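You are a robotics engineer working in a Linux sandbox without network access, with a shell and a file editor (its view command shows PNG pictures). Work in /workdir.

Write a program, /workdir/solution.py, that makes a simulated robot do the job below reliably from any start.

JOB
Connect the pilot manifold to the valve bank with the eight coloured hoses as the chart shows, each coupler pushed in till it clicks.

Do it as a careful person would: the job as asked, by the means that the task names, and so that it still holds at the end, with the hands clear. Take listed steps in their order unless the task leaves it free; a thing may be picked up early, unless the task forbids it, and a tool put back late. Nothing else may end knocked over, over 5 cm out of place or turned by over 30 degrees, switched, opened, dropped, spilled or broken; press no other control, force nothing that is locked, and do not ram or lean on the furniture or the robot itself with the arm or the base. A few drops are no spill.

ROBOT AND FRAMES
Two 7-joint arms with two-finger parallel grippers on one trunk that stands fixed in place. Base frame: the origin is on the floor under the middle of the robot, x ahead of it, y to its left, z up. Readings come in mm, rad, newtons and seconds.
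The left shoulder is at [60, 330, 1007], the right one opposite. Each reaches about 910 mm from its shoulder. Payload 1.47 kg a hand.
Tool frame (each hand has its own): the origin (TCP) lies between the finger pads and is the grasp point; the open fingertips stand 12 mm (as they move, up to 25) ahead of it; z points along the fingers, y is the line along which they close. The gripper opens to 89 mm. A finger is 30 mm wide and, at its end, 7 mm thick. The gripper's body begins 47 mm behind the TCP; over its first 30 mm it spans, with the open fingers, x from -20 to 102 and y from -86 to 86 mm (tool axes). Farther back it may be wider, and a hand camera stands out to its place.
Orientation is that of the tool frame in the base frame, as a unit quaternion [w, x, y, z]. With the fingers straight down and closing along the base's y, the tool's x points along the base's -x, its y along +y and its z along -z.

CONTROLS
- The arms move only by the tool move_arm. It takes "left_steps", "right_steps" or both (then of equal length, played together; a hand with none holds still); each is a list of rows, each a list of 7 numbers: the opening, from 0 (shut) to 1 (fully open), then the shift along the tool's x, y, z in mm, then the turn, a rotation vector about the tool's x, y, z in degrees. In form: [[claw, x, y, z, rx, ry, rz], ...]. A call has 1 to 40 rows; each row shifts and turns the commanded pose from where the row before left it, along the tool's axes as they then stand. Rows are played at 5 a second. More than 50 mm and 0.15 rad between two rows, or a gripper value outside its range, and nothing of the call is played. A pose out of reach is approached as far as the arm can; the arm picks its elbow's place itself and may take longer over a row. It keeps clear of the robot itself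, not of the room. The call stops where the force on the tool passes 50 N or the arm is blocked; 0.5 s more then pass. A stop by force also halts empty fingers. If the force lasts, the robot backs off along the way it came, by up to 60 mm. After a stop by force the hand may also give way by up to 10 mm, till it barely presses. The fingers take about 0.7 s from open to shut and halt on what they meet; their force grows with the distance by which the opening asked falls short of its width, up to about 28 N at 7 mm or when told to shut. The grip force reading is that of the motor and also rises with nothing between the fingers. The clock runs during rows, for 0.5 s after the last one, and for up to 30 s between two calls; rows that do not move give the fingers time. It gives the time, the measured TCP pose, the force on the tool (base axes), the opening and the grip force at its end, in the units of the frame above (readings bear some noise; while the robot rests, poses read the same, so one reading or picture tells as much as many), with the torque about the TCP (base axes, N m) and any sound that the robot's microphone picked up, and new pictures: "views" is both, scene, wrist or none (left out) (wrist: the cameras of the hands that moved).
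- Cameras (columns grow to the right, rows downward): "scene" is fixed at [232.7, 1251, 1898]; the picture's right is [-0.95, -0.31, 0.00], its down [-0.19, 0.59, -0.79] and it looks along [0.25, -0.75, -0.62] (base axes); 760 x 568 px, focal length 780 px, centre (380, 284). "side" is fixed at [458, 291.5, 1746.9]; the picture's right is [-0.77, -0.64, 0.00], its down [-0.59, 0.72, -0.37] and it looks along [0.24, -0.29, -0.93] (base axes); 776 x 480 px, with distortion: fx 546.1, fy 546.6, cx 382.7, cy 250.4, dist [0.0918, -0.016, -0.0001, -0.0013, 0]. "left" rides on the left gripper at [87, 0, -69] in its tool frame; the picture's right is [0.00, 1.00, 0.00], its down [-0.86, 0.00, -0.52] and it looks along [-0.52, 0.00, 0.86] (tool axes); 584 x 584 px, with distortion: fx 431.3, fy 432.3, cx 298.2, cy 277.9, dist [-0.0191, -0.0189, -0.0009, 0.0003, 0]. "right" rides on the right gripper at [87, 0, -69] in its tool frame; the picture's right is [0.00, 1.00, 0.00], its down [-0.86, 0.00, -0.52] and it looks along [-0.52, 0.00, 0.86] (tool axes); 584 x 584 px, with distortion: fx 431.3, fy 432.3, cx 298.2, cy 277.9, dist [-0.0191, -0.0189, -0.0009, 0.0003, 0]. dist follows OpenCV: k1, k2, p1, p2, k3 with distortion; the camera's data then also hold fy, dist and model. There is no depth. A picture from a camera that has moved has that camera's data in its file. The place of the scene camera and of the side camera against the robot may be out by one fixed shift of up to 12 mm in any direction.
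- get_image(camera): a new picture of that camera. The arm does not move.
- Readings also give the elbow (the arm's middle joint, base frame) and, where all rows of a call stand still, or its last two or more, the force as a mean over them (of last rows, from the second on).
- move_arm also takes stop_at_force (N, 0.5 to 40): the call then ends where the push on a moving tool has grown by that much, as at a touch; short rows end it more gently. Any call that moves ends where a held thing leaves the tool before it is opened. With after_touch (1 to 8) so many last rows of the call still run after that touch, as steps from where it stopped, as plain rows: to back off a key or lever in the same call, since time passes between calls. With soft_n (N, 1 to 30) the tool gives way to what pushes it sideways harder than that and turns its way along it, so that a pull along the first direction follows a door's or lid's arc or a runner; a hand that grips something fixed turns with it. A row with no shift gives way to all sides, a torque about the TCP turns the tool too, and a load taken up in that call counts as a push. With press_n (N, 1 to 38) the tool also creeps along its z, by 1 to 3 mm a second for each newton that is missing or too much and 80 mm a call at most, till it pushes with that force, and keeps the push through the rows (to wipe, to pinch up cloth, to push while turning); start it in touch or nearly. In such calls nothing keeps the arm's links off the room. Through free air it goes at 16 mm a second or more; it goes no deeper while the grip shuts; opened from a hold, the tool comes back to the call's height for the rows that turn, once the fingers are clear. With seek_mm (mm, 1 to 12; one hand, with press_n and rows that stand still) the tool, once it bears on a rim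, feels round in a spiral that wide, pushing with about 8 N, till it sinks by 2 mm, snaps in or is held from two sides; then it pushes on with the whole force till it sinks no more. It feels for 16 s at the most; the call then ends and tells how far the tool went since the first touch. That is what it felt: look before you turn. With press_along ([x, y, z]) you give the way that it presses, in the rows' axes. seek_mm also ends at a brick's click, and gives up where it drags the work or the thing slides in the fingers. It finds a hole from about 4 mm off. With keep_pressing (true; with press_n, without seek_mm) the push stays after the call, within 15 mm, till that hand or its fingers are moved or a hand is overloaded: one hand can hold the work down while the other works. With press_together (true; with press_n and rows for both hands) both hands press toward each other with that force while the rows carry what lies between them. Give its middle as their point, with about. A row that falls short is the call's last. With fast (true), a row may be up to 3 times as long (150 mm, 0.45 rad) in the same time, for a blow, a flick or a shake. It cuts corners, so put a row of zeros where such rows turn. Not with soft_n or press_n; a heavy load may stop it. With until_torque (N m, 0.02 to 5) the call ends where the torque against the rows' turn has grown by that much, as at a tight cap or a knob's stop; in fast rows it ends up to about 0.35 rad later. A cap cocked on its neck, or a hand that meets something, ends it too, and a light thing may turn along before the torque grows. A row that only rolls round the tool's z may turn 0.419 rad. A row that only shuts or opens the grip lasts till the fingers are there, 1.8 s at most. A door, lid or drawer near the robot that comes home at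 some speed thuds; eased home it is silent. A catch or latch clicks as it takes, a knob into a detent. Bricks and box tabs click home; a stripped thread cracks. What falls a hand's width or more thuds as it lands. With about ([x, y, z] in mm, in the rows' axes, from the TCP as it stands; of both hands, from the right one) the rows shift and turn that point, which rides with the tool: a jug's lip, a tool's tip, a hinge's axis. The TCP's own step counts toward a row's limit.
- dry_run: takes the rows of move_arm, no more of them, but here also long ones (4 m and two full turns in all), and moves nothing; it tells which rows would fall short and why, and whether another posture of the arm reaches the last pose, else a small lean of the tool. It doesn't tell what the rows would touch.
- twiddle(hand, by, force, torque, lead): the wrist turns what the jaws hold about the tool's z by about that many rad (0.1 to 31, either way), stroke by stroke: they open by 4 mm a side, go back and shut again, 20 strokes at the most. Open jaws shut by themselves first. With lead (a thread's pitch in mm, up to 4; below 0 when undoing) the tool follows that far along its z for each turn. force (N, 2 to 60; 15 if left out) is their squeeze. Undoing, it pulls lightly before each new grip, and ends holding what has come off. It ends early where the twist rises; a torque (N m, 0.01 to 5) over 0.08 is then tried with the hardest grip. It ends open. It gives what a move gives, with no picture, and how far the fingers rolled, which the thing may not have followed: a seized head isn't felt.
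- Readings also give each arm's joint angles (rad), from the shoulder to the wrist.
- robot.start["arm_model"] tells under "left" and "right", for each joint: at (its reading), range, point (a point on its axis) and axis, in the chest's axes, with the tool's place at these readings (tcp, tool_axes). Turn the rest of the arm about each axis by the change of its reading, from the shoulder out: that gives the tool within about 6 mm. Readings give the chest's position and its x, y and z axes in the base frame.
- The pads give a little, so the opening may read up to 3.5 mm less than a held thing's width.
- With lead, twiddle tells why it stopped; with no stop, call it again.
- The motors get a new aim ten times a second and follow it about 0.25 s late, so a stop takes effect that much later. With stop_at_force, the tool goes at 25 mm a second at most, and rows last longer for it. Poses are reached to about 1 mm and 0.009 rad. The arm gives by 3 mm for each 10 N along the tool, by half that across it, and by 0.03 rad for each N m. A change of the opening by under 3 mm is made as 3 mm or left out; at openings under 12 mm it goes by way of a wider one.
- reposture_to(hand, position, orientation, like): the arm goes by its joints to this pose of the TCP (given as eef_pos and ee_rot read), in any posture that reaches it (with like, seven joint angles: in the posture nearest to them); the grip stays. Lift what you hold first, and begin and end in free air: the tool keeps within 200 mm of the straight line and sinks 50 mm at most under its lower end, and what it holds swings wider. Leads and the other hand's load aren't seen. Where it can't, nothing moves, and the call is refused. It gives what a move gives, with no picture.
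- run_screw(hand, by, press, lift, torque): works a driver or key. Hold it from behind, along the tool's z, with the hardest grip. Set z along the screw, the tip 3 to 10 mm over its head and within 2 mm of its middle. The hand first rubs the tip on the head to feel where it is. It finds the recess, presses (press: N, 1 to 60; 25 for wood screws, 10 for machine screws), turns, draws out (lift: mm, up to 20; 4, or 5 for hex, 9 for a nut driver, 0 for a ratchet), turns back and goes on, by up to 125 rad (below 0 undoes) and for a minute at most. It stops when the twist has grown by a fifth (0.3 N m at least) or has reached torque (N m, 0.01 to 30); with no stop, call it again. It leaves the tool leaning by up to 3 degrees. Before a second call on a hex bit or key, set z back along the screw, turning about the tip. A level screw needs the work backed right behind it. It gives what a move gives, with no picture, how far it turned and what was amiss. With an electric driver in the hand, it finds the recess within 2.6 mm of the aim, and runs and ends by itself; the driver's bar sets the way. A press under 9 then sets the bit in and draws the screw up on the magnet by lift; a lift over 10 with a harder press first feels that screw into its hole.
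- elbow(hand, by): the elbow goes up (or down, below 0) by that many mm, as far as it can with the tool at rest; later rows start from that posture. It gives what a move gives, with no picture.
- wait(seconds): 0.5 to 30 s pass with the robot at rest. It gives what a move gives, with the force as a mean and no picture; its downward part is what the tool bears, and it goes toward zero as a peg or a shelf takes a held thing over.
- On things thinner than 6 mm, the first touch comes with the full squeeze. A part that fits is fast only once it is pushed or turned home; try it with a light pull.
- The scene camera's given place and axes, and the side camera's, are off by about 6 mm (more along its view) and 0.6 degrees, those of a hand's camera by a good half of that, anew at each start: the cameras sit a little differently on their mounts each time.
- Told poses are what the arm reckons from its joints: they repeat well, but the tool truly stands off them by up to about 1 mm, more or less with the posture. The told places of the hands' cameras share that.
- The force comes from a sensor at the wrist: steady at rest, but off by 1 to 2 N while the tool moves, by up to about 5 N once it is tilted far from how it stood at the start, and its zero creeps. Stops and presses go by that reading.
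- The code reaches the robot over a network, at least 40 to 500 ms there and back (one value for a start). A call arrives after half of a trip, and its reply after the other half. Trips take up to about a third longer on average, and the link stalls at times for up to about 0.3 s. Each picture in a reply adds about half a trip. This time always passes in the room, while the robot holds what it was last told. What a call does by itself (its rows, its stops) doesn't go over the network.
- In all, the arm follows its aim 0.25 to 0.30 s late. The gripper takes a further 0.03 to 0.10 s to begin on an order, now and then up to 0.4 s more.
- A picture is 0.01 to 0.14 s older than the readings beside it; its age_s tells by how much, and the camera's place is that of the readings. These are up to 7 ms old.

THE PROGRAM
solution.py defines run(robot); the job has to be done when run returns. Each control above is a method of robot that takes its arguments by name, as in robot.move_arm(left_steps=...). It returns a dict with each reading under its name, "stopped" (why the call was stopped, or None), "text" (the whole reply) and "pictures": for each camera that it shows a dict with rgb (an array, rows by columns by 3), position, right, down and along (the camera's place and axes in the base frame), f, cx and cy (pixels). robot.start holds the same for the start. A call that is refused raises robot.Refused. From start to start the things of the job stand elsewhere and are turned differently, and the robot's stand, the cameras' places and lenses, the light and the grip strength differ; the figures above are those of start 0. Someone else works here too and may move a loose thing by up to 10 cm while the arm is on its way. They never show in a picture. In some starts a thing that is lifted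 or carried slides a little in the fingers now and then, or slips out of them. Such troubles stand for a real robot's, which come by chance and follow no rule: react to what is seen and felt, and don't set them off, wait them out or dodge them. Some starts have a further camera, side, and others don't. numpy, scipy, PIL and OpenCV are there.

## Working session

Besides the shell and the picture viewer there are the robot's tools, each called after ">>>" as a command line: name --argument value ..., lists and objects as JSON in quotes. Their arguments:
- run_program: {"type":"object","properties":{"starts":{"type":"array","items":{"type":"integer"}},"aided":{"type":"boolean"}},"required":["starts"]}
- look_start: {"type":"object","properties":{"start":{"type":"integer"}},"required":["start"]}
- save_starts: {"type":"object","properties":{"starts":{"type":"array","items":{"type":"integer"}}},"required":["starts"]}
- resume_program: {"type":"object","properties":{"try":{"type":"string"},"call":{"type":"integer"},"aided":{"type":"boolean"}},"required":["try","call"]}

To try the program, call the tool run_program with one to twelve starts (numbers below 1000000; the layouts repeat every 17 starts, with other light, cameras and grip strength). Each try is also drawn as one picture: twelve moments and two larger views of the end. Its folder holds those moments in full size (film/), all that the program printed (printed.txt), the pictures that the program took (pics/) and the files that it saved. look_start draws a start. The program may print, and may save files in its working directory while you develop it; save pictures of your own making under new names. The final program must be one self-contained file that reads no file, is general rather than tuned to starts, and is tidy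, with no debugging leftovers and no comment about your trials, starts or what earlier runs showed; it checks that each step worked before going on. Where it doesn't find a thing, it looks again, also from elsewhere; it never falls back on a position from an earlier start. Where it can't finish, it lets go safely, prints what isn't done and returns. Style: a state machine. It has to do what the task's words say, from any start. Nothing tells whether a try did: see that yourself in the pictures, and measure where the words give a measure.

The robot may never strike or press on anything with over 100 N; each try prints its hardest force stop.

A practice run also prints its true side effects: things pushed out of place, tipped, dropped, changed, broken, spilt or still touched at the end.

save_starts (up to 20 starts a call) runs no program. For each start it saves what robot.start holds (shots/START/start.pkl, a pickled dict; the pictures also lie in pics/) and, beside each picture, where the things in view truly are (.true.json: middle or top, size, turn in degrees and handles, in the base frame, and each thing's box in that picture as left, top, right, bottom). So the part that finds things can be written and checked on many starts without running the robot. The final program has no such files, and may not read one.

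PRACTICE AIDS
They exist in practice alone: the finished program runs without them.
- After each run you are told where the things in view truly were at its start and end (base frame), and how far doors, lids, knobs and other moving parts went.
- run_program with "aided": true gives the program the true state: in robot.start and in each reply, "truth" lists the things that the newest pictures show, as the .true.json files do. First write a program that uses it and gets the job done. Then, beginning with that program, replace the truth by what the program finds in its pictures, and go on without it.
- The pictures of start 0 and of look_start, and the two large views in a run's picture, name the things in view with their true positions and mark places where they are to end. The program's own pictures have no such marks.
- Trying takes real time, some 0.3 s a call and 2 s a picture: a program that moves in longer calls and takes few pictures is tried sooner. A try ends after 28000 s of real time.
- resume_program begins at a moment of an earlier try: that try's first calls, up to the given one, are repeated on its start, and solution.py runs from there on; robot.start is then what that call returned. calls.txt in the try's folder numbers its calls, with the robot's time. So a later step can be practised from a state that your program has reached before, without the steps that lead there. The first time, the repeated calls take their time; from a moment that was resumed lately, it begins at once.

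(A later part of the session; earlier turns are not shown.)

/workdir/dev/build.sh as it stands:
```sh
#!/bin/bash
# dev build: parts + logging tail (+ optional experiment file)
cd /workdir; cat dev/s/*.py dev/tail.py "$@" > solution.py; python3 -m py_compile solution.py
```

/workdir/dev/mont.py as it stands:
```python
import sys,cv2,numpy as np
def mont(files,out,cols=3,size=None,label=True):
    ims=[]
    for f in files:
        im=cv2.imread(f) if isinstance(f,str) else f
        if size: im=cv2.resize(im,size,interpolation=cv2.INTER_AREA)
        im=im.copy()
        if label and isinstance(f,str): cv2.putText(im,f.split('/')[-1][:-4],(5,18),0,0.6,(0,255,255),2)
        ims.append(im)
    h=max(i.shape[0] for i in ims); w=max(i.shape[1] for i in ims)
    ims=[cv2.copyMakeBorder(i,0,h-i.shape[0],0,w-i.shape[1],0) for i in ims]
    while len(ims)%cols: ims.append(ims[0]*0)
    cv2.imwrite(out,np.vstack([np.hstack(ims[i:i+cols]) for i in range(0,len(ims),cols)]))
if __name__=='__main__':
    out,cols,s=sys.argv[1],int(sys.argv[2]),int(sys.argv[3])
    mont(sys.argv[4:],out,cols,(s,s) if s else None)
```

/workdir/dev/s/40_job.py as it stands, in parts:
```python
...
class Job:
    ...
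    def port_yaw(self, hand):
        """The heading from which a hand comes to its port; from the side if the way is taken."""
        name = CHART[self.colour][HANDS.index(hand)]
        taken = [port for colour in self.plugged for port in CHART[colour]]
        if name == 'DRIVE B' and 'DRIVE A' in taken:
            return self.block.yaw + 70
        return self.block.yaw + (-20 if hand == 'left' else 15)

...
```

```bash
cd /workdir && cat dev/s/20_vision.py; cat dev/lib.py
```

```text
# ------------------------------------------------------------------------------------ vision

class Picture:
    """A hand camera's picture, corrected for its mount, in units of the table's colour."""

    def __init__(self, data, mount=(0,) * 6, grey=1):
        axes = np.array([data['right'], data['down'], data['along']], float)
        self.position = np.asarray(data['position'], float) + mount[:3] @ axes
        self.axes = Rotation.from_rotvec(np.radians(mount[3:])).as_matrix() @ axes
        self.data, self.grey = data, grey

    def pixels(self):
        return (np.asarray(self.data['rgb']) / self.grey).astype(np.float32)

    def project(self, points):
        local = (points - self.position) @ self.axes.T
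        depth = np.maximum(local[..., 2], 1)
        x, y = local[..., 0] / depth, local[..., 1] / depth
        square = np.minimum(x * x + y * y, 1.5)
        k1, k2, p1, p2, k3 = self.data.get('dist', (0,) * 5)
        gain = 1 + square * (k1 + square * (k2 + square * k3))
        u = x * gain + 2 * p1 * x * y + p2 * (square + 2 * x * x)
        v = y * gain + 2 * p2 * x * y + p1 * (square + 2 * y * y)
        return np.stack([u * self.data['f'] + self.data['cx'],
                         v * self.data.get('fy', self.data['f']) + self.data['cy']], axis=-1)

    def from_above(self, xs, ys, z):
        """The picture laid on a level grid (rows along x), and which cells it covers."""
        x, y = np.meshgrid(xs, ys, indexing='ij')
        uv = self.project(np.stack([x, y, np.full(x.shape, z)], axis=-1)).astype(np.float32)
        image = self.pixels()
        seen = np.all((uv > 1) & (uv < vec(*image.shape[1::-1]) - 2), axis=-1)
        return cv2.remap(image, uv, None, cv2.INTER_LINEAR, borderMode=cv2.BORDER_REPLICATE), seen


def ramp(values, low, high):
    return np.clip((values - low) / (high - low), 0, 1)


def paint(image, colour):
    """How much each pixel looks like a hose's colour, from 0 to 1."""
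    hue, saturation, value = cv2.split(cv2.cvtColor(image, cv2.COLOR_RGB2HSV))
    if colour == 'white':
        return ramp(value, 1.4, 2.0) * ramp(saturation, 0.4, 0.3)
    off = np.abs((hue - HUES[colour] + 180) % 360 - 180)
    width = 18 if colour == 'yellow' else 11
    return (off < width) * ramp(saturation, 0.25, 0.5) * ramp(saturation * value, 0.1, 0.25)


def port_mouths(picture, middle, reach):
    """Centres of the dark round mouths within a reach (x, y) of a point, on that point's level."""
    fine = 2
    xs, ys = (middle[i] + np.arange(-reach[i], reach[i], 1 / fine) for i in (0, 1))
    image, seen = picture.from_above(xs, ys, middle[2])
    light = cv2.GaussianBlur((image * picture.grey).mean(axis=2) + 40, (0, 0), 0.8)
    angles = np.arange(24) * np.pi / 12
    rays = np.column_stack([np.cos(angles), np.sin(angles)]) * fine

    def ring(radius):
        steps = np.rint(-radius * rays).astype(int)
        return np.array([np.roll(light, step, axis=(0, 1)) for step in steps], np.float32)

    contrast = np.sort(np.log(ring(5.7) / ring(3.2)), axis=0)[:12].mean(axis=0)
    peaks = (contrast == ndimage.maximum_filter(contrast, 10 * fine)) & (contrast > 0.04)
    radii = np.arange(2.6, 6.3, 0.1)
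    basis = np.column_stack([rays / fine, np.ones(len(rays))])
    mouths = []
    for centre in np.argwhere(peaks & ndimage.minimum_filter(seen, 14 * fine)).astype(float):
        for _ in range(2):
            spokes = centre[:, None, None] + rays.T[:, :, None] * radii
            rise = np.gradient(ndimage.map_coordinates(light, spokes, order=1), axis=1)
            weight = np.maximum(rise, 0) ** 3 + 1e-9
            rim = weight @ radii / weight.sum(axis=1)
            circle = np.linalg.lstsq(basis, rim, rcond=None)[0]
            centre += circle[:2] * fine
        if abs(circle[2] - 4.4) < 0.7 and np.std(rim - basis @ circle) < 0.35:
            mouths.append((xs[0] + centre[0] / fine, ys[0] + centre[1] / fine, middle[2]))
    return np.array(mouths).reshape(-1, 3)


def find_block(picture):
    """The block where its pattern of ports fits the mouths in a picture best, or None."""
    mouths = port_mouths(picture, vec(700, 0, BENCH_HEIGHT + PORT_HEIGHT), (150, 320))
    best, best_score = None, 7
    for yaw in np.arange(-20, 20.1, 1.0):
        pattern = Block(0, 0, 0, yaw).ports()
        for middle in (mouths[:, None] - pattern).reshape(-1, 3):
            off = np.linalg.norm(mouths[:, None] - middle - pattern, axis=2).min(axis=0)
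            score = ramp(off, 12, 0).sum()
            if score > best_score:
                best, best_score = Block(*middle, yaw), score
    return best


def calibrate(views, block):
    """Fits the block's place and both cameras' mounts to the ports seen in (hand, data) views."""
    sightings = []
    for hand, data in views:
        picture = Picture(data)
        mouths = port_mouths(picture, block.middle, (80, 220))
        off = np.linalg.norm(mouths[:, None] - block.ports(), axis=2)
        pairs = [(i, j) for i, j in np.argwhere(off < 16) if off[i, j] == off[:, j].min()]
        if len(pairs) > 2:
            found, ports = np.transpose(pairs)
            sightings.append((HANDS.index(hand), data, ports, picture.project(mouths[found])))

    def misfit(values):
        mounts, places = values[:12].reshape(2, 6), Block(*values[12:]).ports()
        errors = [(mounts * (0.1, 0.1, 0.05, 0.8, 0.8, 0.8)).ravel()]
        for hand, data, ports, pixels in sightings:
            picture = Picture(data, mounts[hand])
            scale = np.linalg.norm(places[ports] - picture.position, axis=1) / data['f']
            errors.append(((picture.project(places[ports]) - pixels) * scale[:, None]).ravel())
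        return np.concatenate(errors)

    fit = least_squares(misfit, np.r_[np.zeros(12), block.middle, block.yaw],
                        loss='soft_l1', f_scale=0.5)
    return Block(*fit.x[12:]), dict(zip(HANDS, fit.x[:12].reshape(2, 6)))


class Evidence:
    """What a picture says for and against a coupler of one colour being at a given place."""

    BORDER = 300

    def __init__(self, picture, colour):
        self.picture = picture
        image = cv2.GaussianBlur(picture.pixels(), (0, 0), 0.7)
        coloured = paint(image, colour)
        metal = ramp(image.min(axis=2), 1.2, 1.7)
        if colour != 'white':
            metal = metal * (1 - coloured) - coloured
        layers = np.dstack([2 * coloured - 1, metal - 0.15, -coloured]).astype(np.float32)
        self.layers = np.pad(layers, [(self.BORDER,) * 2] * 2 + [(0, 0)])

    def project(self, points):
        limit = vec(*self.layers.shape[1::-1]) - 30
        return np.clip(self.picture.project(points) + self.BORDER, 30, limit)

    def hide(self, corners):
        """Leaves out the part of the picture that a box covers."""
        outline = cv2.convexHull(np.rint(self.project(corners)).astype(np.int32))
        cv2.fillConvexPoly(self.layers, outline, (0, 0, 0))

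    def weigh(self, coupler):
        """Draws the coupler: the pixels that agree less those that don't, and how many it has."""
        offset = self.picture.position - coupler.middle
        across = unit(np.cross(coupler.axis, offset))
        angles = np.arange(16) * np.pi / 8
        circle = (np.outer(np.cos(angles), across)
                  + np.outer(np.sin(angles), np.cross(coupler.axis, across)))
        parts = sorted(COUPLER, key=lambda part: -abs(sum(part[:2]) / 2 - offset @ coupler.axis))
        rims = np.array([[coupler.axis * end + circle * part[2] for end in part[:2]]
                         for part in parts]).reshape(len(parts), -1, 3)
        outlines = self.project(coupler.middle + rims)
        fringe, fine = 4, 3
        low = outlines.min(axis=(0, 1)).astype(int) - fringe - 1
        high = outlines.max(axis=(0, 1)).astype(int) + fringe + 3
        window = self.layers[low[1]:high[1], low[0]:high[0]]
        drawing = np.zeros((*(high - low)[::-1] * fine, 3), np.uint8)
        for part, outline in zip(parts, outlines):
            corners = cv2.convexHull(np.int32((outline - low + 0.5) * fine))
            cv2.fillConvexPoly(drawing, corners, (255, 0, 0) if part[3] else (0, 255, 0))
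        drawing = cv2.resize(drawing, window.shape[1::-1], interpolation=cv2.INTER_AREA)
        covered = cv2.add(drawing[..., 0], drawing[..., 1])
        drawing[..., 2] = cv2.dilate(covered, np.ones((2 * fringe + 1,) * 2, np.uint8)) - covered
        return vec((drawing * window).sum(), covered.sum() + 1) / 255


def fit_coupler(evidences, shape, starts, steps):
    """The coupler shape(values) that suits the pictures best, and how well, up to 1."""
    def cost(values):
        return -sum(evidence.weigh(shape(values))[0] for evidence in evidences)

    values = np.array(min(starts, key=cost), float)
    for size in (1, 0.4):
        simplex = np.vstack([values, values + np.diag(steps) * size])
        values = minimize(cost, values, method='Nelder-Mead',
                          options=dict(initial_simplex=simplex, xatol=0.1, fatol=2)).x
    coupler = shape(values)
    return coupler, min(np.divide(*evidence.weigh(coupler)) for evidence in evidences)


class TableMap:
    """The table top as some pictures show it, in cells of a square millimetre."""

    xs, ys = np.arange(440.0, 1040), np.arange(-660.0, 660)

    def __init__(self, pictures, block, plugged):
        self.pictures, self.table = pictures, block.table
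        shape = len(self.xs), len(self.ys)
        self.image, self.source = np.ones((*shape, 3), np.float32), np.full(shape, -1)
        nearest, hidden = np.full(shape, np.inf), np.zeros(shape, bool)
        for index, picture in enumerate(pictures):
            image, seen = picture.from_above(self.xs, self.ys, block.table + LYING)
            away = np.hypot(self.xs[:, None] - picture.position[0], self.ys - picture.position[1])
            better = seen & (away < nearest)
            nearest[better], self.source[better], self.image[better] = (
                away[better], index, image[better])
            hidden[better] = self.shadow(picture.position, block.outline())[better]
        self.image[hidden] = self.image[self.xs < block.middle[0] - FRONT_STRIP] = 1
        smooth = cv2.GaussianBlur(self.image, (0, 0), 1)
        things = (smooth.max(axis=2) > 1.6) | (np.ptp(smooth, axis=2) > 0.4)
        for colour in plugged:
            things &= ~ndimage.maximum_filter(paint(smooth, colour) > 0.3, 5)
        self.chart = self.find_chart(smooth.min(axis=2) > 1.5, block)
        self.things = things | hidden | self.chart

    def cells(self, points):
        index = np.rint(points[..., :2] - (self.xs[0], self.ys[0])).astype(int)
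        return (np.clip(index[..., 0], 0, len(self.xs) - 1),
                np.clip(index[..., 1], 0, len(self.ys) - 1))

    def hull(self, cells):
        mask = np.zeros(self.source.shape, np.uint8)
        if len(cells):
            cv2.fillConvexPoly(mask, cv2.convexHull(np.int32(cells[:, ::-1])), 1)
        return mask > 0

    def shadow(self, eye, corners):
        """The cells that a convex body hides from an eye."""
        ground = eye + (corners - eye) * ((self.table - eye[2]) / (corners[:, 2:] - eye[2]))
        return self.hull(ground[:, :2] - (self.xs[0], self.ys[0]))

    def find_chart(self, pale, block):
        """The cells of the chart: the large pale thing behind the block."""
        pale = pale & (self.xs[:, None] > block.middle[0] + 100)
        patches, _ = ndimage.label(ndimage.maximum_filter(ndimage.minimum_filter(pale, 9), 9))
        large = np.bincount(patches.ravel())[patches] > 1300
        return ndimage.maximum_filter(self.hull(np.argwhere((patches > 0) & large)), 5)

    def couplers(self, colour):
        """The couplers of a colour that lie on the table, the clearest first."""
        filled = cv2.blur(paint(self.image, colour) * ~self.chart, (13, 13))
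        labels, count = ndimage.label(filled > 0.8)
        evidences = [Evidence(picture, colour) for picture in self.pictures]
        found = []
        for cell in ndimage.center_of_mass(filled, labels, range(1, count + 1)):
            spot = np.add(cell, (self.xs[0], self.ys[0]))
            starts = [(*(spot - back * heading(yaw)[:2]), yaw)
                      for yaw in range(0, 360, 15) for back in (0, 4)]
            coupler, quality = fit_coupler(
                [evidences[self.source[self.cells(spot)]]],
                lambda v: Coupler(vec(v[0], v[1], self.table + LYING), heading(v[2])),
                starts, (2, 2, 8))
            note('coupler', colour, coupler, quality)  # DEV
            if quality > 0.45:
                found.append((quality, coupler))
        return [coupler for _, coupler in sorted(found, key=lambda item: -item[0])[:2]]

    def stretches(self, colour):
        """Short stretches of a hose, each as its middle and direction, about 30 mm apart."""
        cells = np.argwhere((paint(self.image, colour) > 0.7) & ~self.chart)
        points = cells + (self.xs[0], self.ys[0])
        found = []
        for index in np.unique(cells // 30, axis=0, return_index=True)[1]:
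            near = points[np.linalg.norm(points - points[index], axis=1) < 14]
            if len(near) > 60:
                spread, directions = np.linalg.eigh(np.cov(near.T))
                if spread[0] < 7 and spread[1] > 40:
                    found.append(Coupler(vec(*near.mean(axis=0), self.table + LYING),
                                         vec(*directions[:, 1], 0)))
        return found


import sys,glob,json,pickle,time; sys.path.insert(0,'/workdir/dev')
NOTES=[]
def note(*a): NOTES.append(a)
for f in sorted(glob.glob('/workdir/dev/s/*.py')): exec(compile(open(f).read(),f,'exec'))
np.set_printoptions(precision=2,suppress=True,linewidth=200)
from mont import mont
def survey(n): return f'/workdir/runs/{"011" if n<9 else "012"}_start{n}'
def pics(n,h): return [f[:-4] for f in sorted(glob.glob(survey(n)+f'/pics/*_{h}.png'))]
def data(f):
    d=json.load(open(f+'.json')); d['rgb']=cv2.imread(f+'.png')[...,::-1].copy(); return d
```

```bash
cd /workdir && cat /tmp/x.py; sed -i 's/return self.block.yaw + 70/return self.block.yaw + 48/' dev/s/40_job.py; dev/build.sh /tmp/x.py; tail -5 solution.py
```

```text
for _c in ('purple','blue','teal','orange','white'): del CHART[_c]
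        return call
def watch(job):
    for i in range(6): job.arms.call('get_image', camera=OTHER[job.holder])
def RISE(job): return dict(red=1.5, yellow=3, green=1.5, blue=6, orange=3).get(job.colour, 1.5)
for _c in ('purple','blue','teal','orange','white'): del CHART[_c]
```

>>> run_program --starts '[0,8,3]' --aided true

```text
start 0: the program ran to its end; ended at 381 s after 183 calls; force stops 0; side effects: none; picture: runs/015_start0/film.png
truly, at the start (base frame, mm): red pilot hose middle [794.0, 72.0, 743.0]; red coupler middle [801.0, 319.0, 747.0], turned -9.0 degrees; red coupler middle [796.0, -175.0, 747.0], turned -4.0 degrees; blue pilot hose middle [611.0, -121.0, 743.0]; blue coupler middle [601.0, 127.0, 747.0], turned 2.0 degrees; blue coupler middle [622.0, -369.0, 747.0], turned 2.0 degrees; yellow pilot hose middle [862.0, 36.0, 743.0]; yellow coupler middle [871.0, 284.0, 747.0], turned -2.0 degrees; yellow coupler middle [854.0, -212.0, 747.0], turned -2.0 degrees; green pilot hose middle [539.0, -106.0, 743.0]; green coupler middle [539.0, 142.0, 747.0], turned 0.0 degrees; green coupler middle [538.0, -355.0, 747.0], turned 0.0 degrees; orange pilot hose middle [630.0, 45.0, 743.0]; orange coupler middle [630.0, 293.0, 747.0], turned 0.0 degrees; orange coupler middle [630.0, -203.0, 747.0], turned 0.0 degrees; white pilot hose middle [769.0, -42.0, 745.0]
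truly, at the end (base frame, mm): red pilot hose middle [762.0, 64.0, 921.0]; red coupler middle [724.0, 171.0, 803.0], turned -9.0 degrees; red coupler middle [728.0, -33.0, 804.0], turned -142.0 degrees; blue pilot hose middle [612.0, -121.0, 743.0]; blue coupler middle [601.0, 127.0, 747.0], turned 2.0 degrees; blue coupler middle [622.0, -369.0, 747.0], turned 2.0 degrees; yellow pilot hose middle [743.0, -26.0, 928.0]; yellow coupler middle [724.0, 79.0, 803.0], turned 12.0 degrees; yellow coupler middle [727.0, -125.0, 804.0], turned -157.0 degrees; green pilot hose middle [747.0, -45.0, 889.0]; green coupler middle [716.0, 51.0, 793.0], turned -44.0 degrees; green coupler middle [677.0, -171.0, 803.0], turned -169.0 degrees; orange pilot hose middle [630.0, 45.0, 743.0]; orange coupler middle [630.0, 293.0, 747.0], turned 0.0 degrees; orange coupler middle [630.0, -203.0, 747.0], turned 0.0 degrees; white pilot hose middle [768.0, -39.0, 744.0]

start 8: the program ran to its end; ended at 342 s after 174 calls; force stops 0; side effects: none; picture: runs/015_start8/film.png
truly, at the start (base frame, mm): red pilot hose middle [794.0, 63.0, 745.0]; red coupler middle [743.0, 304.0, 747.0], turned 5.0 degrees; red coupler middle [816.0, -179.0, 747.0], turned -11.0 degrees; blue pilot hose middle [588.0, -65.0, 743.0]; blue coupler middle [594.0, 183.0, 747.0], turned -1.0 degrees; blue coupler middle [583.0, -314.0, 747.0], turned -1.0 degrees; yellow pilot hose middle [883.0, -66.0, 743.0]; yellow coupler middle [899.0, 182.0, 747.0], turned -4.0 degrees; yellow coupler middle [868.0, -314.0, 747.0], turned -4.0 degrees; green pilot hose middle [538.0, -27.0, 743.0]; green coupler middle [544.0, 221.0, 747.0], turned -1.0 degrees; green coupler middle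 [532.0, -276.0, 747.0], turned -1.0 degrees; orange pilot hose middle [624.0, 24.0, 743.0]; orange coupler middle [629.0, 273.0, 747.0], turned -1.0 degrees; orange coupler middle [619.0, -224.0, 747.0], turned -1.0 degrees; white pilot hose middle [771.0, -150.0, 743.0]
truly, at the end (base frame, mm): red pilot hose middle [733.0, 67.0, 928.0]; red coupler middle [724.0, 171.0, 803.0], turned 12.0 degrees; red coupler middle [727.0, -33.0, 804.0], turned -152.0 degrees; blue pilot hose middle [588.0, -65.0, 743.0]; blue coupler middle [594.0, 183.0, 747.0], turned -1.0 degrees; blue coupler middle [583.0, -314.0, 747.0], turned -1.0 degrees; yellow pilot hose middle [731.0, -24.0, 930.0]; yellow coupler middle [724.0, 79.0, 804.0], turned 32.0 degrees; yellow coupler middle [727.0, -125.0, 803.0], turned -134.0 degrees; green pilot hose middle [705.0, -71.0, 929.0]; green coupler middle [724.0, 33.0, 804.0], turned 15.0 degrees; green coupler middle [677.0, -171.0, 803.0], turned -124.0 degrees; orange pilot hose middle [624.0, 24.0, 743.0]; orange coupler middle [629.0, 273.0, 747.0], turned -1.0 degrees; orange coupler middle [619.0, -224.0, 747.0], turned -1.0 degrees; white pilot hose middle [754.0, -119.0, 743.0]

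start 3: the program ran to its end; ended at 256 s after 126 calls; force stops 0; side effects: ph yellow hose b is still touched; picture: runs/015_start3/film.png
truly, at the start (base frame, mm): red pilot hose middle [801.0, 41.0, 743.0]; red coupler middle [799.0, 290.0, 747.0], turned 0.0 degrees; red coupler middle [804.0, -207.0, 747.0], turned 0.0 degrees; blue pilot hose middle [609.0, -98.0, 743.0]; blue coupler middle [595.0, 150.0, 747.0], turned 3.0 degrees; blue coupler middle [624.0, -346.0, 747.0], turned 3.0 degrees; yellow pilot hose middle [852.0, 35.0, 743.0]; yellow coupler middle [840.0, 283.0, 747.0], turned 3.0 degrees; yellow coupler middle [865.0, -213.0, 747.0], turned 3.0 degrees; green pilot hose middle [543.0, -41.0, 743.0]; green coupler middle [535.0, 207.0, 747.0], turned 2.0 degrees; green coupler middle [552.0, -289.0, 747.0], turned 2.0 degrees; orange pilot hose middle [637.0, 72.0, 743.0]; orange coupler middle [646.0, 320.0, 747.0], turned -2.0 degrees; orange coupler middle [628.0, -176.0, 747.0], turned -2.0 degrees; white pilot hose middle [832.0, -53.0, 743.0]
truly, at the end (base frame, mm): red pilot hose middle [731.0, 71.0, 928.0]; red coupler middle [724.0, 171.0, 803.0], turned 37.0 degrees; red coupler middle [727.0, -33.0, 804.0], turned -120.0 degrees; blue pilot hose middle [609.0, -98.0, 743.0]; blue coupler middle [595.0, 150.0, 747.0], turned 3.0 degrees; blue coupler middle [624.0, -346.0, 747.0], turned 3.0 degrees; yellow pilot hose middle [728.0, -27.0, 930.0]; yellow coupler middle [724.0, 79.0, 804.0], turned 17.0 degrees; yellow coupler middle [726.0, -125.0, 805.0], turned -165.0 degrees; green pilot hose middle [543.0, -41.0, 743.0]; green coupler middle [535.0, 207.0, 747.0], turned 2.0 degrees;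 green coupler middle [552.0, -289.0, 747.0], turned 2.0 degrees; orange pilot hose middle [637.0, 72.0, 743.0]; orange coupler middle [646.0, 320.0, 747.0], turned -2.0 degrees; orange coupler middle [628.0, -176.0, 747.0], turned -2.0 degrees; white pilot hose middle [829.0, -52.0, 743.0]
```

```bash
cd /workdir; ls runs/015_start0; cut -c1-230 runs/015_start0/log.txt
```

```text
cal.pkl
calls.txt
film
film.png
log.txt
pics
printed.txt
replies.jsonl
solution.py
   STATE survey None
#1 repo t=2.1 | l [ 506.9  143.8 1030.6] F[-0.3  0.   0. ] g89.0
#2 repo t=4.2 | l [ 578.6  130.9 1049.9] F[-0.1 -0.3 -0.1] g89.0
#3 repo t=6.3 | l [ 649.6  120.3 1069.6] F[-0.1  0.4 -0.1] g89.0
#4 repo t=8.3 | r [ 496.2 -170.9 1030.7] F[0.1 0.2 0. ] g89.0
#5 repo t=10.4 | r [ 573.3 -144.8 1050.4] F[ 0.2  0.3 -0.2] g89.0
#6 repo t=12.4 | r [ 650.1 -119.9 1070.2] F[ 0.3 -0.1 -0.6] g89.0
#7 move t=13.5 | l [ 649.8  120.  1069.8] F[-0.2  0.2  0.3] g89.0 | r [ 649.8 -120.2 1070.4] F[ 0.2 -0.3 -0.4] g89.0 PIC 
#8 move t=16.2 | l [681.7 118.  919.4] F[-0.2  0.1  0.4] g89.0 | r [ 681.9 -111.5  918.3] F[-0.1 -0.3 -0.3] g89.0 PIC 
#9 move t=18.9 | l [679.7 194.7 879.8] F[-0.2  0.  -0.1] g89.0 | r [ 679.8 -186.   879.4] F[0.  0.  0.3] g89.0 PIC 
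#10 repo t=20.8 | l [656.4 174.7 886.2] F[-0.3  0.  -0.6] g89.0
#11 repo t=22.6 | l [633.6 153.6 892.5] F[ 0.3  0.1 -0.1] g89.0
#12 repo t=24.3 | l [611.2 134.3 898.9] F[-0.1 -0.2  0. ] g89.0
#13 repo t=26.0 | r [ 656.9 -166.   885.8] F[ 0.   0.2 -0.4] g89.0
#14 repo t=27.7 | r [ 634.1 -145.9  892.2] F[ 0.1 -0.1 -0.8] g89.0
#15 repo t=29.4 | r [ 611.4 -125.7  898.3] F[-0.6 -0.2 -1.3] g89.0
#16 move t=30.5 | l [611.3 134.1 899. ] F[-0.5 -0.1 -0.2] g89.0 | r [ 611.5 -126.   899.5] F[-0.6 -0.7 -1.8] g89.0 PIC 
#17 move t=32.0 | l [659.6 113.8 848.8] F[-0.3  0.   0.1] g89.0 | r [ 659.  -105.9  848.8] F[-0.6 -0.8 -1.4] g89.0 PIC 
   calibrated [701.7  -1.1 789.4] -0.14 {'left': array([ 4.4,  0.8,  4.1, -0.1, -0.2,  0. ]), 'right': array([-0.2,  2.3, -1.7, -0.2,  0.1, -0.3])} {'left': array([68.2, 67.4, 60.4], dtype=float32), 'right': array([71.9, 78.4, 74.
#18 move t=36.0 | l [561.5 279.6 950.8] F[-0.1 -0.2  0. ] g89.0 | r [ 560.7 -280.   950.4] F[-0.9 -0.4 -2.1] g89.0
   STATE next_hose None
   STATE find red
#19 repo t=37.7 | l [ 581.   286.3 1011.3] F[-0.5  0.  -0.1] g89.0
#20 repo t=40.2 | l [ 600.9  292.7 1069.5] F[0.  0.1 0. ] g89.0
#21 repo t=42.0 | l [ 620.   300.3 1130.1] F[ 0.1  0.  -0.2] g89.0
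#22 repo t=43.7 | r [ 580.8 -286.3 1010. ] F[-0.6 -0.7 -1.7] g89.0
#23 repo t=46.1 | r [ 599.8 -293.4 1069.1] F[-0.1 -0.2 -1.3] g89.0
#24 repo t=47.9 | r [ 619.7 -300.5 1130. ] F[-0.1 -0.3 -0.8] g89.0
#25 move t=49.0 | l [ 620.   300.  1130.7] F[0.  0.  0.1] g89.0 | r [ 620.1 -298.9 1130.7] F[-0.2 -0.2 -0.4] g89.0 PIC [801.0, 319.0, 747.0]y-9.0t90 [796.0, -175.0, 747.0]y-4.0t90
   coupler red [801.7 316.6 747.4] [ -9.6 -56.5   0. ] 0.71
   coupler red [ 801.3 -175.9  747.4] [-4.5 57.1  0. ] 0.11
   grasp left [800.5 313.4 767.5] [ 0.1  0.4 -0.9] 36.24 False 18.73
   STATE approach red
#26 move t=53.6 | l [801.6 313.1 818.2] F[0.1 0.1 0.2] g35.5 PIC [801.0, 319.0, 747.0]y-9.0t90 [796.0, -175.0, 747.0]y-4.0t90
   coupler red [800.5 318.1 747.4] [ -8.8 -56.6   0. ] 0.69
   grasp left [799.3 314.9 767.5] [ 0.1  0.4 -0.9] 36.68 False 19.47
   STATE take red
#27 move t=55.7 | l [799.6 315.  772.9] F[0.1 0.5 0.3] g35.5
#28 move t=57.0 STOP TOUCH | l [799.7 314.3 767.9] F[-0.6  0.2  1. ] g35.5
#29 move t=58.5 | l [799.9 314.1 768.6] F[ 0.8 -0.2  1.5] g16.6
   took [ 0.6 -0.8  1.1] 16.6
   STATE drag red
#30 move t=61.7 | l [699.7 470.4 771. ] F[-0.2 -0.1 -0.3] g16.6
   STATE back_off red
#31 move t=62.8 | l [699.7 470.3 771. ] F[-0.1  0.   0.1] g40.3
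#32 move t=64.9 | l [659.7 470.  931.6] F[0.4 0.  0.3] g40.3
   STATE find red
#33 move t=67.6 | l [ 620.6  300.4 1129.4] F[ 0.1  0.2 -0.2] g89.0 | r [ 620.5 -299.8 1130.5] F[-0.3 -0.1 -0.8] g89.0 PIC [702.0, 477.0, 747.0]y-13.0t90 [787.0, -5.0, 747.0]y11.0t90
   coupler red [702.2 474.  747.4] [-13.6 -55.7   0. ] 0.67
   coupler red [786.2  -6.  747.4] [-10.5  56.3   0. ] 0.64
   grasp left [699.7 463.8 766.4] [ 0.   0.2 -1. ] 36 True 0.0
   STATE approach red
#34 move t=73.6 | l [698.8 463.9 817.7] F[-0.1  0.1  0.1] g35.5 PIC [702.0, 477.0, 747.0]y-13.0t90 [787.0, -5.0, 747.0]y11.0t90
   coupler red [702.5 474.  747.4] [-13.2 -55.8   0. ] 0.67
   grasp left [700.1 463.7 766.4] [ 0.   0.2 -1. ] 36 True 0.0
   STATE take red
#35 move t=75.6 | l [700.2 463.8 772.5] F[0.1 0.2 0.5] g35.5
#36 move t=76.9 STOP TOUCH | l [700.1 463.7 766.5] F[-0.1  0.2  1. ] g35.5
#37 move t=78.2 | l [699.9 463.5 767.2] F[-0.4 -0.2  1.9] g16.3
   took [-0.2 -0.2  0.8] 16.3
   STATE lift red
#38 move t=82.3 | l [ 618.5  469.5 1218.4] F[-0.3  0.4 -0.7] g16.3
   STATE hang red
#39 repo t=84.1 | r [ 593.6 -249.7 1063.5] F[-0.3 -0.4 -1.1] g89.0
#40 repo t=85.7 | r [ 566.6 -199.7  996.9] F[-0.3 -0.6 -0.9] g89.0
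#41 repo t=87.4 | r [ 539.6 -150.2  929.6] F[-0.9 -0.5 -1.5] g89.0
#42 move t=91.0 | r [539.7 191.4 867.7] F[-0.5 -0.1 -1.3] g89.0
#43 move t=92.5 | l [ 620.2  470.3 1233.1] F[ 0.3  0.1 -0.7] g16.3
#44 move t=101.2 | l [ 620.1  469.1 1242.8] F[-0.1 -0.1 -0.5] g16.3
#45 move t=105.0 | l [ 620.2  469.3 1246.4] F[-0.2  0.1 -1. ] g16.3
#46 move t=110.1 | l [ 584.8  329.6 1329.4] F[-0.1  0.1 -0.9] g16.3
#47 get_ t= PIC [602.0, 345.0, 1326.0]y0.0t112 [607.0, 277.0, 858.0]y-115.0t2
#48 get_ t= PIC [602.0, 345.0, 1326.0]y0.0t112 [605.0, 274.0, 859.0]y-115.0t2
#49 get_ t= PIC [602.0, 345.0, 1326.0]y0.0t112 [605.0, 274.0, 859.0]y-115.0t2
#50 get_ t= PIC [602.0, 345.0, 1326.0]y0.0t112 [605.0, 274.0, 859.0]y-115.0t2
#51 get_ t= PIC [602.0, 345.0, 1326.0]y0.0t112 [605.0, 274.0, 859.0]y-115.0t2
#52 get_ t= PIC [602.0, 345.0, 1326.0]y0.0t112 [605.0, 274.0, 859.0]y-115.0t2
   STATE catch red
#53 move t=112.9 | r [534.1 221.1 850.5] F[-0.3 -0.1 -1. ] g89.0 PIC [603.0, 345.0, 1326.0]y0.0t112 [605.0, 274.0, 859.0]y-115.0t2
#54 move t=115.1 | r [594.1 223.4 870.8] F[-0.5 -0.6 -0.9] g89.0 PIC [603.0, 345.0, 1326.0]y0.0t112 [605.0, 274.0, 859.0]y-115.0t2
   hanging [606.2 273.8 858. ] [-2.6 -0.9 57.2] 0.5
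#55 move t=117.2 | r [594.3 260.3 867.2] F[ 0.  -0.4 -0.8] g89.0
#56 move t=119.1 | r [594.3 260.2 867.2] F[ 0.  -0.3 -0.9] g16.0
   STATE bring red
#57 move t=122.4 | l [ 569.5  138.8 1171.3] F[-0.1  0.3 -0.6] g16.3 | r [539.5 -64.4 899.2] F[-0.3 -0.5 -1.7] g16.0
#58 repo t=123.8 | l [ 564.2  142.2 1081.2] F[-0.4  0.3 -0.3] g16.3
#59 repo t=125.3 | l [559.6 146.6 991. ] F[ 0.2 -0.1 -0.3] g16.6
#60 repo t=127.0 | l [555.4 150.2 900.8] F[-0.6  0.2 -0.4] g14.7
   STATE gauge red
#61 move t=128.5 | l [539.1  65.4 900.1] F[-0.4  0.  -0.6] g14.7 | r [540.2 -65.2 900.2] F[-0.5 -0.5 -1.4] g16.0 PIC [556.0, 46.0, 888.0]y-58.0t1 [551.0, -52.0, 891.0]y-116.0t1
   held left [-5.8 -0.  28.5] 1.09 0.34 world [556.1  45.  888.3]
   held right [-4.4 -0.  17.1] -0.55 0.22 world [550.4 -53.1 892.3]
   STATE enter red
#62 move t=131.9 | l [699.3 179.1 859.3] F[-0.2  0.1 -0.4] g14.7 | r [710.8 -38.  856.9] F[-0.6 -0.7 -1.9] g16.0 PIC [724.0, 171.0, 847.0]y-28.0t1 [727.0, -34.0, 848.0]y-151.0t1
   port left 1 [-0.2 -0.   0. ]
   port right 1 [-0.7 -0.1  0. ]
#63 move t=133.5 | l [699.1 178.3 832.3] F[ 0.   0.  -0.2] g14.7 | r [710.6 -37.8 827.1] F[-0.4 -0.2 -1.6] g16.0 PIC [724.0, 171.0, 820.0]y-28.0t1 [727.0, -33.0, 818.0]y-151.0t0
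#64 move t=135.0 | l [698.9 179.2 817. ] F[0.  0.  0.1] g14.7
   entered left [-0.3  0.3  0.1]
#65 move t=136.3 | r [710.6 -37.4 813.1] F[-1.5  0.7  0.6] g16.0
   entered right [0.1 0.9 0.5]
   STATE latch red
#66 move t=137.4 | l [699.1 179.3 816. ] F[-0.4  0.   0.1] g26.2
#67 move t=138.6 | l [714.7 173.1 843.5] F[-0.4  0.2 -0.5] g26.2
#68 move t=139.9 | l [714.7 173.2 843.6] F[-0.1  0.2 -0.2] g8.0
#69 move t=141.0 | r [710.9 -38.5 811.7] F[-0.8 -0.7 -1.4] g25.6
#70 move t=142.1 | r [716.8 -36.4 843.6] F[-1.2 -0.7 -1.4] g25.6
#71 move t=143.4 | r [717.  -36.6 843.5] F[-1.1 -1.  -1.5] g8.0
#72 move t=145.3 HEARD snap | l [716.3 172.3 835.4] F[-5.9  1.6 22.7] g8.0
#73 move t=147.1 | r [719.7 -35.1 837.1] F[-4.2 -1.2 20.1] g8.0
   latched {'left'}
   STATE withdraw red
#74 move t=149.8 | l [715.3 172.9 835.7] F[ 0.  -0.1 -0.1] g25.6 | r [719.4 -35.1 838.2] F[-0.7 -0.4 -1.5] g25.9
#75 move t=153.4 | l [565.3 279.2 939.8] F[-0.2  0.1  0.3] g25.6 | r [ 563.9 -280.8  937.6] F[-0.8 -0.6 -2. ] g25.9 PIC [724.0, 171.0, 803.0]y-9.0t0 [727.0, -33.0, 804.0]y-146.0t0
   STATE next_hose red
   STATE find yellow
#76 repo t=155.3 | l [ 582.7  286.6 1003.6] F[-0.1  0.1 -0.3] g25.6
#77 repo t=157.2 | l [ 601.5  292.9 1067.1] F[-0.1  0.1 -0.2] g25.6
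#78 repo t=158.9 | l [ 620.4  300.2 1130.5] F[-0.1 -0.2 -0.3] g25.6
#79 repo t=160.6 | r [ 582.2 -287.2 1002.1] F[-0.8 -0.9 -0.9] g25.9
#80 repo t=162.4 | r [ 601.5 -293.2 1066.6] F[-0.2 -0.4 -0.9] g25.9
#81 repo t=164.2 | r [ 619.2 -299.8 1130.4] F[ 0.1 -0.5 -0.4] g25.9
#82 move t=165.8 | l [ 619.3  300.4 1130.5] F[ 0.  -0.3 -0.4] g89.0 | r [ 620.5 -299.6 1130.5] F[ 0.1 -0.3 -0.4] g88.3 PIC [871.0, 284.0, 747.0]y-2.0t90 [854.0, -212.0, 747.0]y-2.0t90
   coupler yellow [ 854.1 -213.8  747.4] [ 1.7 57.3  0. ] 0.69
   coupler yellow [871.2 281.7 747.4] [ -1.5 -57.3   0. ] 0.66
   grasp left [867.6 286.  767.2] [ 0.5 -0.5 -0.7] 54.91 False 56.51
   STATE approach yellow
#83 move t=170.8 | l [867.4 287.1 816.2] F[-0.4 -0.2 -0.1] g54.7 PIC [871.0, 284.0, 747.0]y-2.0t90 [854.0, -212.0, 747.0]y-2.0t90
   coupler yellow [872.3 283.2 747.4] [ -2.4 -57.2   0. ] 0.75
   grasp left [868.7 287.5 767.2] [ 0.5 -0.5 -0.7] 55.44 False 57.39
   STATE take yellow
#84 move t=172.8 | l [868.1 288.2 772.9] F[-0.5  0.  -0.8] g54.7
#85 move t=174.3 STOP TOUCH | l [868.9 287.3 765.7] F[-0.1  0.3  0. ] g54.7
#86 move t=175.3 | l [868.8 287.  767.2] F[-0.1  0.3 -0.4] g54.7
#87 move t=176.6 | l [869.2 286.8 769.8] F[ 0.4 -0.6  2.7] g14.7
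   took [ 0.5 -0.7  2.6] 14.7
   STATE drag yellow
#88 move t=180.2 | l [699.8 471.5 771.5] F[-0.6  0.5 -1.1] g14.7
   STATE back_off yellow
#89 move t=181.3 | l [699.9 471.  771.8] F[-0.3  0.3 -0.1] g39.7
#90 move t=184.0 | l [659.6 471.8 930.4] F[ 0.   0.  -0.4] g39.7
   STATE find yellow
#91 move t=186.3 | l [ 619.8  301.4 1131.3] F[-0.1  0.1 -0.2] g88.3 | r [ 620.4 -300.4 1131.3] F[ 0.  -0.2 -0.5] g88.3 PIC [695.0, 473.0, 747.0]y40.0t90 [858.0, 16.0, 747.0]y6.0t90
   coupler yellow [695.9 470.7 747.4] [ 36.6 -44.1   0. ] 0.66
   coupler yellow [856.9  14.6 747.4] [-6.3 57.   0. ] 0.65
   grasp left [702.6 462.6 766.4] [-0.1  0.2 -1. ] 36 True 0.0
   STATE approach yellow
#92 move t=190.8 | l [701.8 461.7 815.3] F[ 0.1 -0.3  0.1] g35.5 PIC [695.0, 473.0, 747.0]y40.0t90 [858.0, 16.0, 747.0]y6.0t90
   coupler yellow [696.2 472.  747.4] [ 37.1 -43.7   0. ] 0.65
   grasp left [703.  464.  766.4] [-0.1  0.2 -1. ] 36 True 0.0
   STATE take yellow
#93 move t=192.7 | l [703.1 464.5 772.6] F[ 0.1 -0.2  0.1] g35.5
#94 move t=194.0 STOP TOUCH | l [703.3 464.2 766.8] F[ 0.  -0.2 -0.3] g35.5
#95 move t=195.3 | l [703.4 463.9 767.3] F[-0.1 -0.4  1.1] g16.6
   took [ 0.4 -0.1  0.9] 16.6
   STATE lift yellow
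#96 move t=201.0 | l [ 620.4  473.  1220.4] F[-0.1  0.1 -0.8] g16.3
   STATE hang yellow
#97 repo t=202.6 | r [ 593.5 -249.9 1064.7] F[-0.1 -0.4 -0.9] g88.3
#98 repo t=204.3 | r [ 566.  -199.8  997.6] F[ 0.  -0.3 -0.9] g88.3
#99 repo t=206.1 | r [ 540.  -150.1  930. ] F[-0.6 -0.6 -1.3] g88.3
#100 move t=209.6 | r [538.4 191.4 866.5] F[-0.1 -0.2 -0.9] g88.3
#101 move t=211.1 | l [ 620.3  469.6 1232.9] F[-0.1  0.  -1.2] g16.3
#102 move t=217.4 | l [ 619.9  470.5 1250.5] F[-0.4  0.2 -0.7] g16.3
#103 move t=222.6 | l [ 586.7  330.  1329. ] F[ 0.   0.4 -1.1] g16.3
#104 get_ t= PIC [605.0, 346.0, 1325.0]y0.0t112 [608.0, 277.0, 857.0]y-117.0t2
#105 get_ t= PIC [605.0, 346.0, 1325.0]y0.0t112 [608.0, 277.0, 857.0]y-117.0t2
#106 get_ t= PIC [605.0, 346.0, 1325.0]y0.0t112 [608.0, 277.0, 857.0]y-117.0t2
#107 get_ t= PIC [605.0, 346.0, 1325.0]y0.0t112 [608.0, 277.0, 857.0]y-117.0t2
#108 get_ t= PIC [605.0, 346.0, 1325.0]y0.0t112 [608.0, 277.0, 857.0]y-117.0t2
#109 get_ t= PIC [605.0, 346.0, 1325.0]y0.0t112 [608.0, 277.0, 857.0]y-117.0t2
   STATE catch yellow
#110 move t=225.4 | r [534.2 221.  849.7] F[-0.4 -0.3 -0.6] g88.3 PIC [604.0, 346.0, 1326.0]y0.0t112 [608.0, 277.0, 857.0]y-117.0t2
#111 move t=227.6 | r [594.2 223.7 870.1] F[ 0.1 -0.5 -1.2] g88.3 PIC [604.0, 346.0, 1325.0]y0.0t112 [608.0, 277.0, 857.0]y-117.0t2
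   hanging [608.  276.4 857.7] [-1.8 -1.9 57.2] 0.51
#112 move t=229.7 | r [596.1 263.2 866.7] F[-0.3 -0.5 -1.1] g88.3
#113 move t=231.2 | r [596.1 263.1 866.6] F[-0.3 -0.5 -1.1] g15.7
   STATE bring yellow
#114 move t=235.1 | l [ 570.5  140.6 1169.1] F[-0.2  0.  -0.4] g16.3 | r [539.5 -63.5 899.7] F[-0.2 -0.4 -1.4] g14.7
#115 repo t=236.6 | l [ 564.5  143.7 1078.9] F[ 0.   0.3 -0.9] g16.3
#116 repo t=238.0 | l [559.6 147.5 989.8] F[-0.3  0.  -0.7] g16.6
#117 repo t=239.7 | l [555.7 150.4 900.8] F[ 0.1 -0.3 -0.6] g16.6
   STATE gauge yellow
#118 move t=241.2 | l [539.7  64.9 900.6] F[-0.1 -0.1 -0.7] g16.6 | r [540.2 -65.5 899.9] F[-0.3 -0.4 -1.4] g14.7 PIC [554.0, 50.0, 888.0]y-20.0t0 [552.0, -51.0, 890.0]y-125.0t0
   held left [-7.   0.  23.9] -0.19 0.34 world [553.8  48.1 888.8]
   held right [-4.9 -0.  19. ] -0.11 0.27 world [551.5 -52.  891.1]
   STATE enter yellow
#119 move t=245.4 | l [702.8  85.9 859.5] F[-0.3  0.  -0.6] g16.6 | r [ 709.6 -131.1  857.2] F[-0.8 -0.6 -1.8] g14.7 PIC [723.0, 80.0, 847.0]y9.0t0 [727.0, -126.0, 847.0]y-161.0t0
   port left 1 [0.1 0.  0. ]
   port right 1 [-0.1  0.1  0. ]
#120 move t=246.9 | l [703.4  85.1 831.6] F[ 0.  -0.2 -0.2] g16.6 | r [ 708.3 -130.2  828.5] F[-0.4 -0.6 -1.9] g14.7 PIC [724.0, 79.0, 820.0]y9.0t1 [726.0, -126.0, 818.0]y-161.0t0
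#121 move t=248.4 | l [703.7  85.2 816.1] F[-0.3  0.   0.5] g16.3
   entered left [ 0.4 -0.3 -0.5]
#122 move t=249.8 STOP TOUCH | r [ 708.9 -130.2  823.1] F[-0.4 -0.6 -2. ] g14.7
   entered right [-0.4  0.4  9.5]
#123 move t=257.5 STOP stopped in row 2 (right hand): it sank and bears again, or is held from two sides; the commanded pose is now the measured one | r [ 709.7 -130.1  814. ] F[-1.3  0.1 -0.5] g14.4
   sought right [0.4 0.5 0.4]
   STATE latch yellow
#124 move t=258.6 | l [703.5  85.1 816.2] F[-0.1 -0.2 -0.1] g26.2
#125 move t=259.7 | l [715.2  81.1 842.7] F[-0.3  0.  -0.4] g26.2
#126 move t=261.0 | l [715.   81.1 842.5] F[-0.5 -0.1 -0.4] g8.0
#127 move t=262.1 | r [ 709.6 -129.8  813.9] F[-0.5  0.  -1.6] g26.2
#128 move t=263.3 | r [ 717.8 -128.7  842.3] F[-0.6 -0.3 -1.3] g26.2
#129 move t=264.8 | r [ 717.8 -128.4  842.5] F[-0.7  0.5 -1.3] g8.0
#130 move t=266.5 HEARD snap | l [716.7  80.2 836.1] F[-5.4  2.3 21.8] g8.0
#131 move t=268.2 | r [ 719.5 -127.4  836.8] F[-4.8 -0.5 21.6] g8.0
   latched {'left'}
   STATE withdraw yellow
#132 move t=270.5 | l [716.2  80.5 836. ] F[-0.3  0.  -0.5] g25.6 | r [ 719.4 -127.5  838.1] F[-0.7 -0.5 -1.2] g25.6
#133 move t=274.4 | l [563.8 279.  938.7] F[ 0.  -0.1 -0.3] g25.6 | r [ 562.6 -281.1  936.6] F[-0.6 -0.3 -1.5] g25.6 PIC [724.0, 79.0, 803.0]y12.0t0 [727.0, -125.0, 804.0]y-158.0t0
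   STATE next_hose yellow
   STATE find green
#134 repo t=276.2 | l [ 582.6  285.4 1002.5] F[-0.1 -0.1 -0.3] g25.6
#135 repo t=278.1 | l [ 602.   292.9 1066.2] F[ 0.1 -0.1 -0.3] g25.6
#136 repo t=279.8 | l [ 620.5  300.  1130. ] F[-0.2  0.  -0.6] g25.6
#137 repo t=281.7 | r [ 581.3 -287.4 1000.6] F[-0.3 -0.2 -1.2] g25.6
#138 repo t=283.4 | r [ 600.7 -294.1 1066.5] F[-0.2 -0.5 -0.9] g25.6
#139 repo t=285.1 | r [ 619.8 -300.2 1130.2] F[ 0.2 -0.1 -0.4] g25.6
#140 move t=286.8 | l [ 620.3  299.8 1130.2] F[-0.4  0.1 -0.5] g88.3 | r [ 620.1 -300.  1130.2] F[ 0.2 -0.1 -0.5] g88.3 PIC [539.0, 142.0, 747.0]y0.0t90 [538.0, -355.0, 747.0]y0.0t90
   coupler green [ 537.6 -354.4  747.4] [ 0.4 57.3  0. ] 0.66
   coupler green [539.3 141.7 747.4] [ -0.3 -57.3   0. ] 0.51
   grasp right [ 537.7 -343.9  766.4] [-0.  -0.2 -1. ] 36 True 0.0
   STATE approach green
#141 move t=291.6 | r [ 536.8 -343.6  816.6] F[0.2 0.3 0.3] g35.5 PIC [539.0, 142.0, 747.0]y0.0t90 [538.0, -355.0, 747.0]y0.0t90
   coupler green [ 538.5 -355.1  747.4] [-1.  57.3  0. ] 0.58
   grasp right [ 538.3 -344.5  766.4] [ 0.  -0.2 -1. ] 36 True 0.0
   STATE take green
#142 move t=293.6 | r [ 538.9 -345.2  773.1] F[ 0.1 -0.1  0.1] g35.5
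#143 move t=294.9 STOP TOUCH | r [ 538.3 -345.   767.3] F[ 0.2 -0.1  0.9] g35.5
#144 move t=296.2 | r [ 538.7 -344.6  768. ] F[0.5 1.1 2. ] g16.6
   took [ 0.4 -0.1  1.6] 16.6
   STATE lift green
#145 move t=301.1 | r [ 620.2 -471.1 1218.7] F[-0.4 -0.4 -2.1] g14.4
   STATE hang green
#146 repo t=302.7 | l [ 593.4  249.1 1063.4] F[ 0.3 -0.1 -0.2] g88.3
#147 repo t=304.5 | l [566.4 199.6 996.7] F[-0.5 -0.2 -0.4] g88.3
#148 repo t=306.2 | l [540.8 149.5 931.1] F[-0.4  0.  -0.1] g88.3
#149 move t=309.7 | l [ 537.9 -190.6  865.1] F[-0.2 -0.1 -0.1] g88.3
#150 move t=311.2 | r [ 619.8 -470.  1233.3] F[-1.  -0.2 -2.2] g14.4
#151 move t=319.9 | r [ 619.  -469.4 1242.8] F[-0.4 -0.4 -2.4] g14.4
#152 move t=323.4 | r [ 619.2 -469.7 1246.5] F[-0.5 -0.5 -2.2] g14.4
#153 move t=328.5 | r [ 584.8 -329.5 1329.8] F[-0.9  0.  -2.3] g14.4
#154 get_ t= PIC [597.0, -248.0, 856.0]y25.0t3 [604.0, -343.0, 1323.0]y166.0t113
#155 get_ t= PIC [617.0, -289.0, 854.0]y24.0t4 [604.0, -343.0, 1323.0]y166.0t113
#156 get_ t= PIC [624.0, -301.0, 854.0]y23.0t6 [604.0, -343.0, 1323.0]y166.0t113
#157 get_ t= PIC [607.0, -267.0, 854.0]y24.0t2 [604.0, -343.0, 1323.0]y166.0t113
#158 get_ t= PIC [595.0, -245.0, 857.0]y25.0t4 [604.0, -343.0, 1323.0]y166.0t113
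#159 get_ t= PIC [607.0, -271.0, 854.0]y24.0t2 [604.0, -343.0, 1323.0]y166.0t113
   STATE catch green
#160 move t=331.5 | l [ 568.  -191.5  850. ] F[ 0.  -0.3 -0.9] g88.3 PIC [612.0, -281.0, 854.0]y24.0t2 [604.0, -343.0, 1323.0]y166.0t113
#161 move t=333.0 | l [ 560.6 -251.7  871. ] F[-0.2  0.1 -0.4] g88.3 PIC [619.0, -295.0, 854.0]y23.0t5 [604.0, -343.0, 1323.0]y166.0t113
   hanging [ 621.4 -297.5  847.9] [ 2.9 -3.6 57.1] -0.02
#162 move t=335.2 | l [ 611.2 -285.8  858.7] F[-0.2 -0.2 -0.6] g88.3
#163 move t=337.5 | l [ 611.1 -285.8  858.6] F[ 0.   0.1 -0.4] g14.4
   STATE bring green
#164 move t=340.8 | l [539.   64.1 900.6] F[ 0.2 -0.3 -0.7] g14.4 | r [ 570.3 -139.9 1170.6] F[-0.4 -0.3 -1.1] g14.4
#165 repo t=342.3 | r [ 564.9 -142.9 1080.6] F[-0.2 -0.2 -1. ] g14.4
#166 repo t=343.8 | r [ 559.6 -146.3  989.8] F[ 0.3 -0.2 -1.5] g14.4
#167 repo t=345.4 | r [ 555.5 -149.8  900. ] F[ 0.1 -0.4 -1.5] g14.4
   STATE gauge green
#168 move t=347.0 | l [539.4  65.5 900.4] F[ 0.  -0.1 -0.8] g14.4 | r [539.4 -65.1 900.4] F[ 0.3 -0.1 -1.4] g14.4 PIC [531.0, 78.0, 895.0]y8.0t6 [555.0, -47.0, 890.0]y-130.0t5
   held left [-20.6   0.   -2.3] 27.15 -0.04 world [535.2  70.6 880.8]
   held right [-4.1  0.  23.6] -6.17 0.32 world [553.8 -48.1 891.6]
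   STATE enter green
#169 move t=350.8 | l [739.   27.2 863.3] F[ 0.2 -0.2 -0.4] g14.4 | r [ 654.4 -177.7  854.9] F[-0.8  0.  -1.8] g14.4 PIC [725.0, 34.0, 866.0]y40.0t21 [678.0, -171.0, 847.0]y-164.0t1
   port left 0 [0. 0. 0.]
   port right 1 [-0.4 -0.1  0. ]
#170 move t=352.3 | l [737.1  27.4 835.2] F[-0.6  0.2  0. ] g14.4 | r [ 653.1 -177.8  826. ] F[-0.3 -0.3 -2. ] g14.4 PIC [723.0, 34.0, 838.0]y40.0t21 [677.0, -172.0, 818.0]y-165.0t1
#171 move t=354.2 STOP TOUCH | l [737.2  26.6 822.3] F[-1.3 -0.2  2.4] g14.4
   entered left [-0.5 -0.1  3. ]
#172 move t=355.6 STOP TOUCH | r [ 653.  -177.7  821.3] F[-0.4 -0.3 -2.1] g14.4
   entered right [-0.7  0.3 10. ]
#173 move t=363.1 STOP stopped in row 2 (right hand): it sank and bears again, or is held from two sides; the commanded pose is now the measured one | r [ 652. -178.  811.] F[-0.3 -0.2  0.4] g14.4
   sought right [-1.7  0.  -0.3]
   STATE latch green
#174 move t=364.2 | l [735.7  25.8 822.5] F[-2.1 -1.7  0.3] g25.6
#175 move t=366.5 | l [716.1  36.1 842.9] F[-0.1 -0.2 -0.3] g25.6
#176 move t=368.4 | l [716.1  36.3 842.9] F[ 0.1  0.  -0.4] g16.0
#177 move t=369.5 | r [ 652.1 -178.   809.6] F[-0.4  0.  -1.5] g26.2
#178 move t=370.6 | r [ 667.1 -175.2  843.2] F[-0.3  0.  -1.1] g26.2
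#179 move t=371.7 | r [ 667.1 -174.8  843.1] F[-0.3  0.2 -1.5] g8.0
#180 move t=373.4 | l [715.6  33.6 827.2] F[-1.2 -0.3 10.8] g14.4
#181 move t=375.2 HEARD snap | r [ 668.3 -173.3  836.4] F[-7.7 -1.5 25.4] g8.0
   latched {'right'}
   STATE withdraw green
#182 move t=377.8 | l [715.6  33.7 827.1] F[ 0.2 -0.1 -0.1] g25.9 | r [ 667.5 -173.3  835.9] F[-0.4  0.  -1.6] g25.6
#183 move t=381.3 | l [560.3 279.7 944.1] F[ 0.2 -0.2 -0.1] g25.9 | r [ 565.3 -280.9  937.6] F[-0.6 -0.2 -1.7] g25.6 PIC [716.0, 51.0, 793.0]y-44.0t73 [677.0, -171.0, 803.0]y-169.0t0
   STATE next_hose green
```

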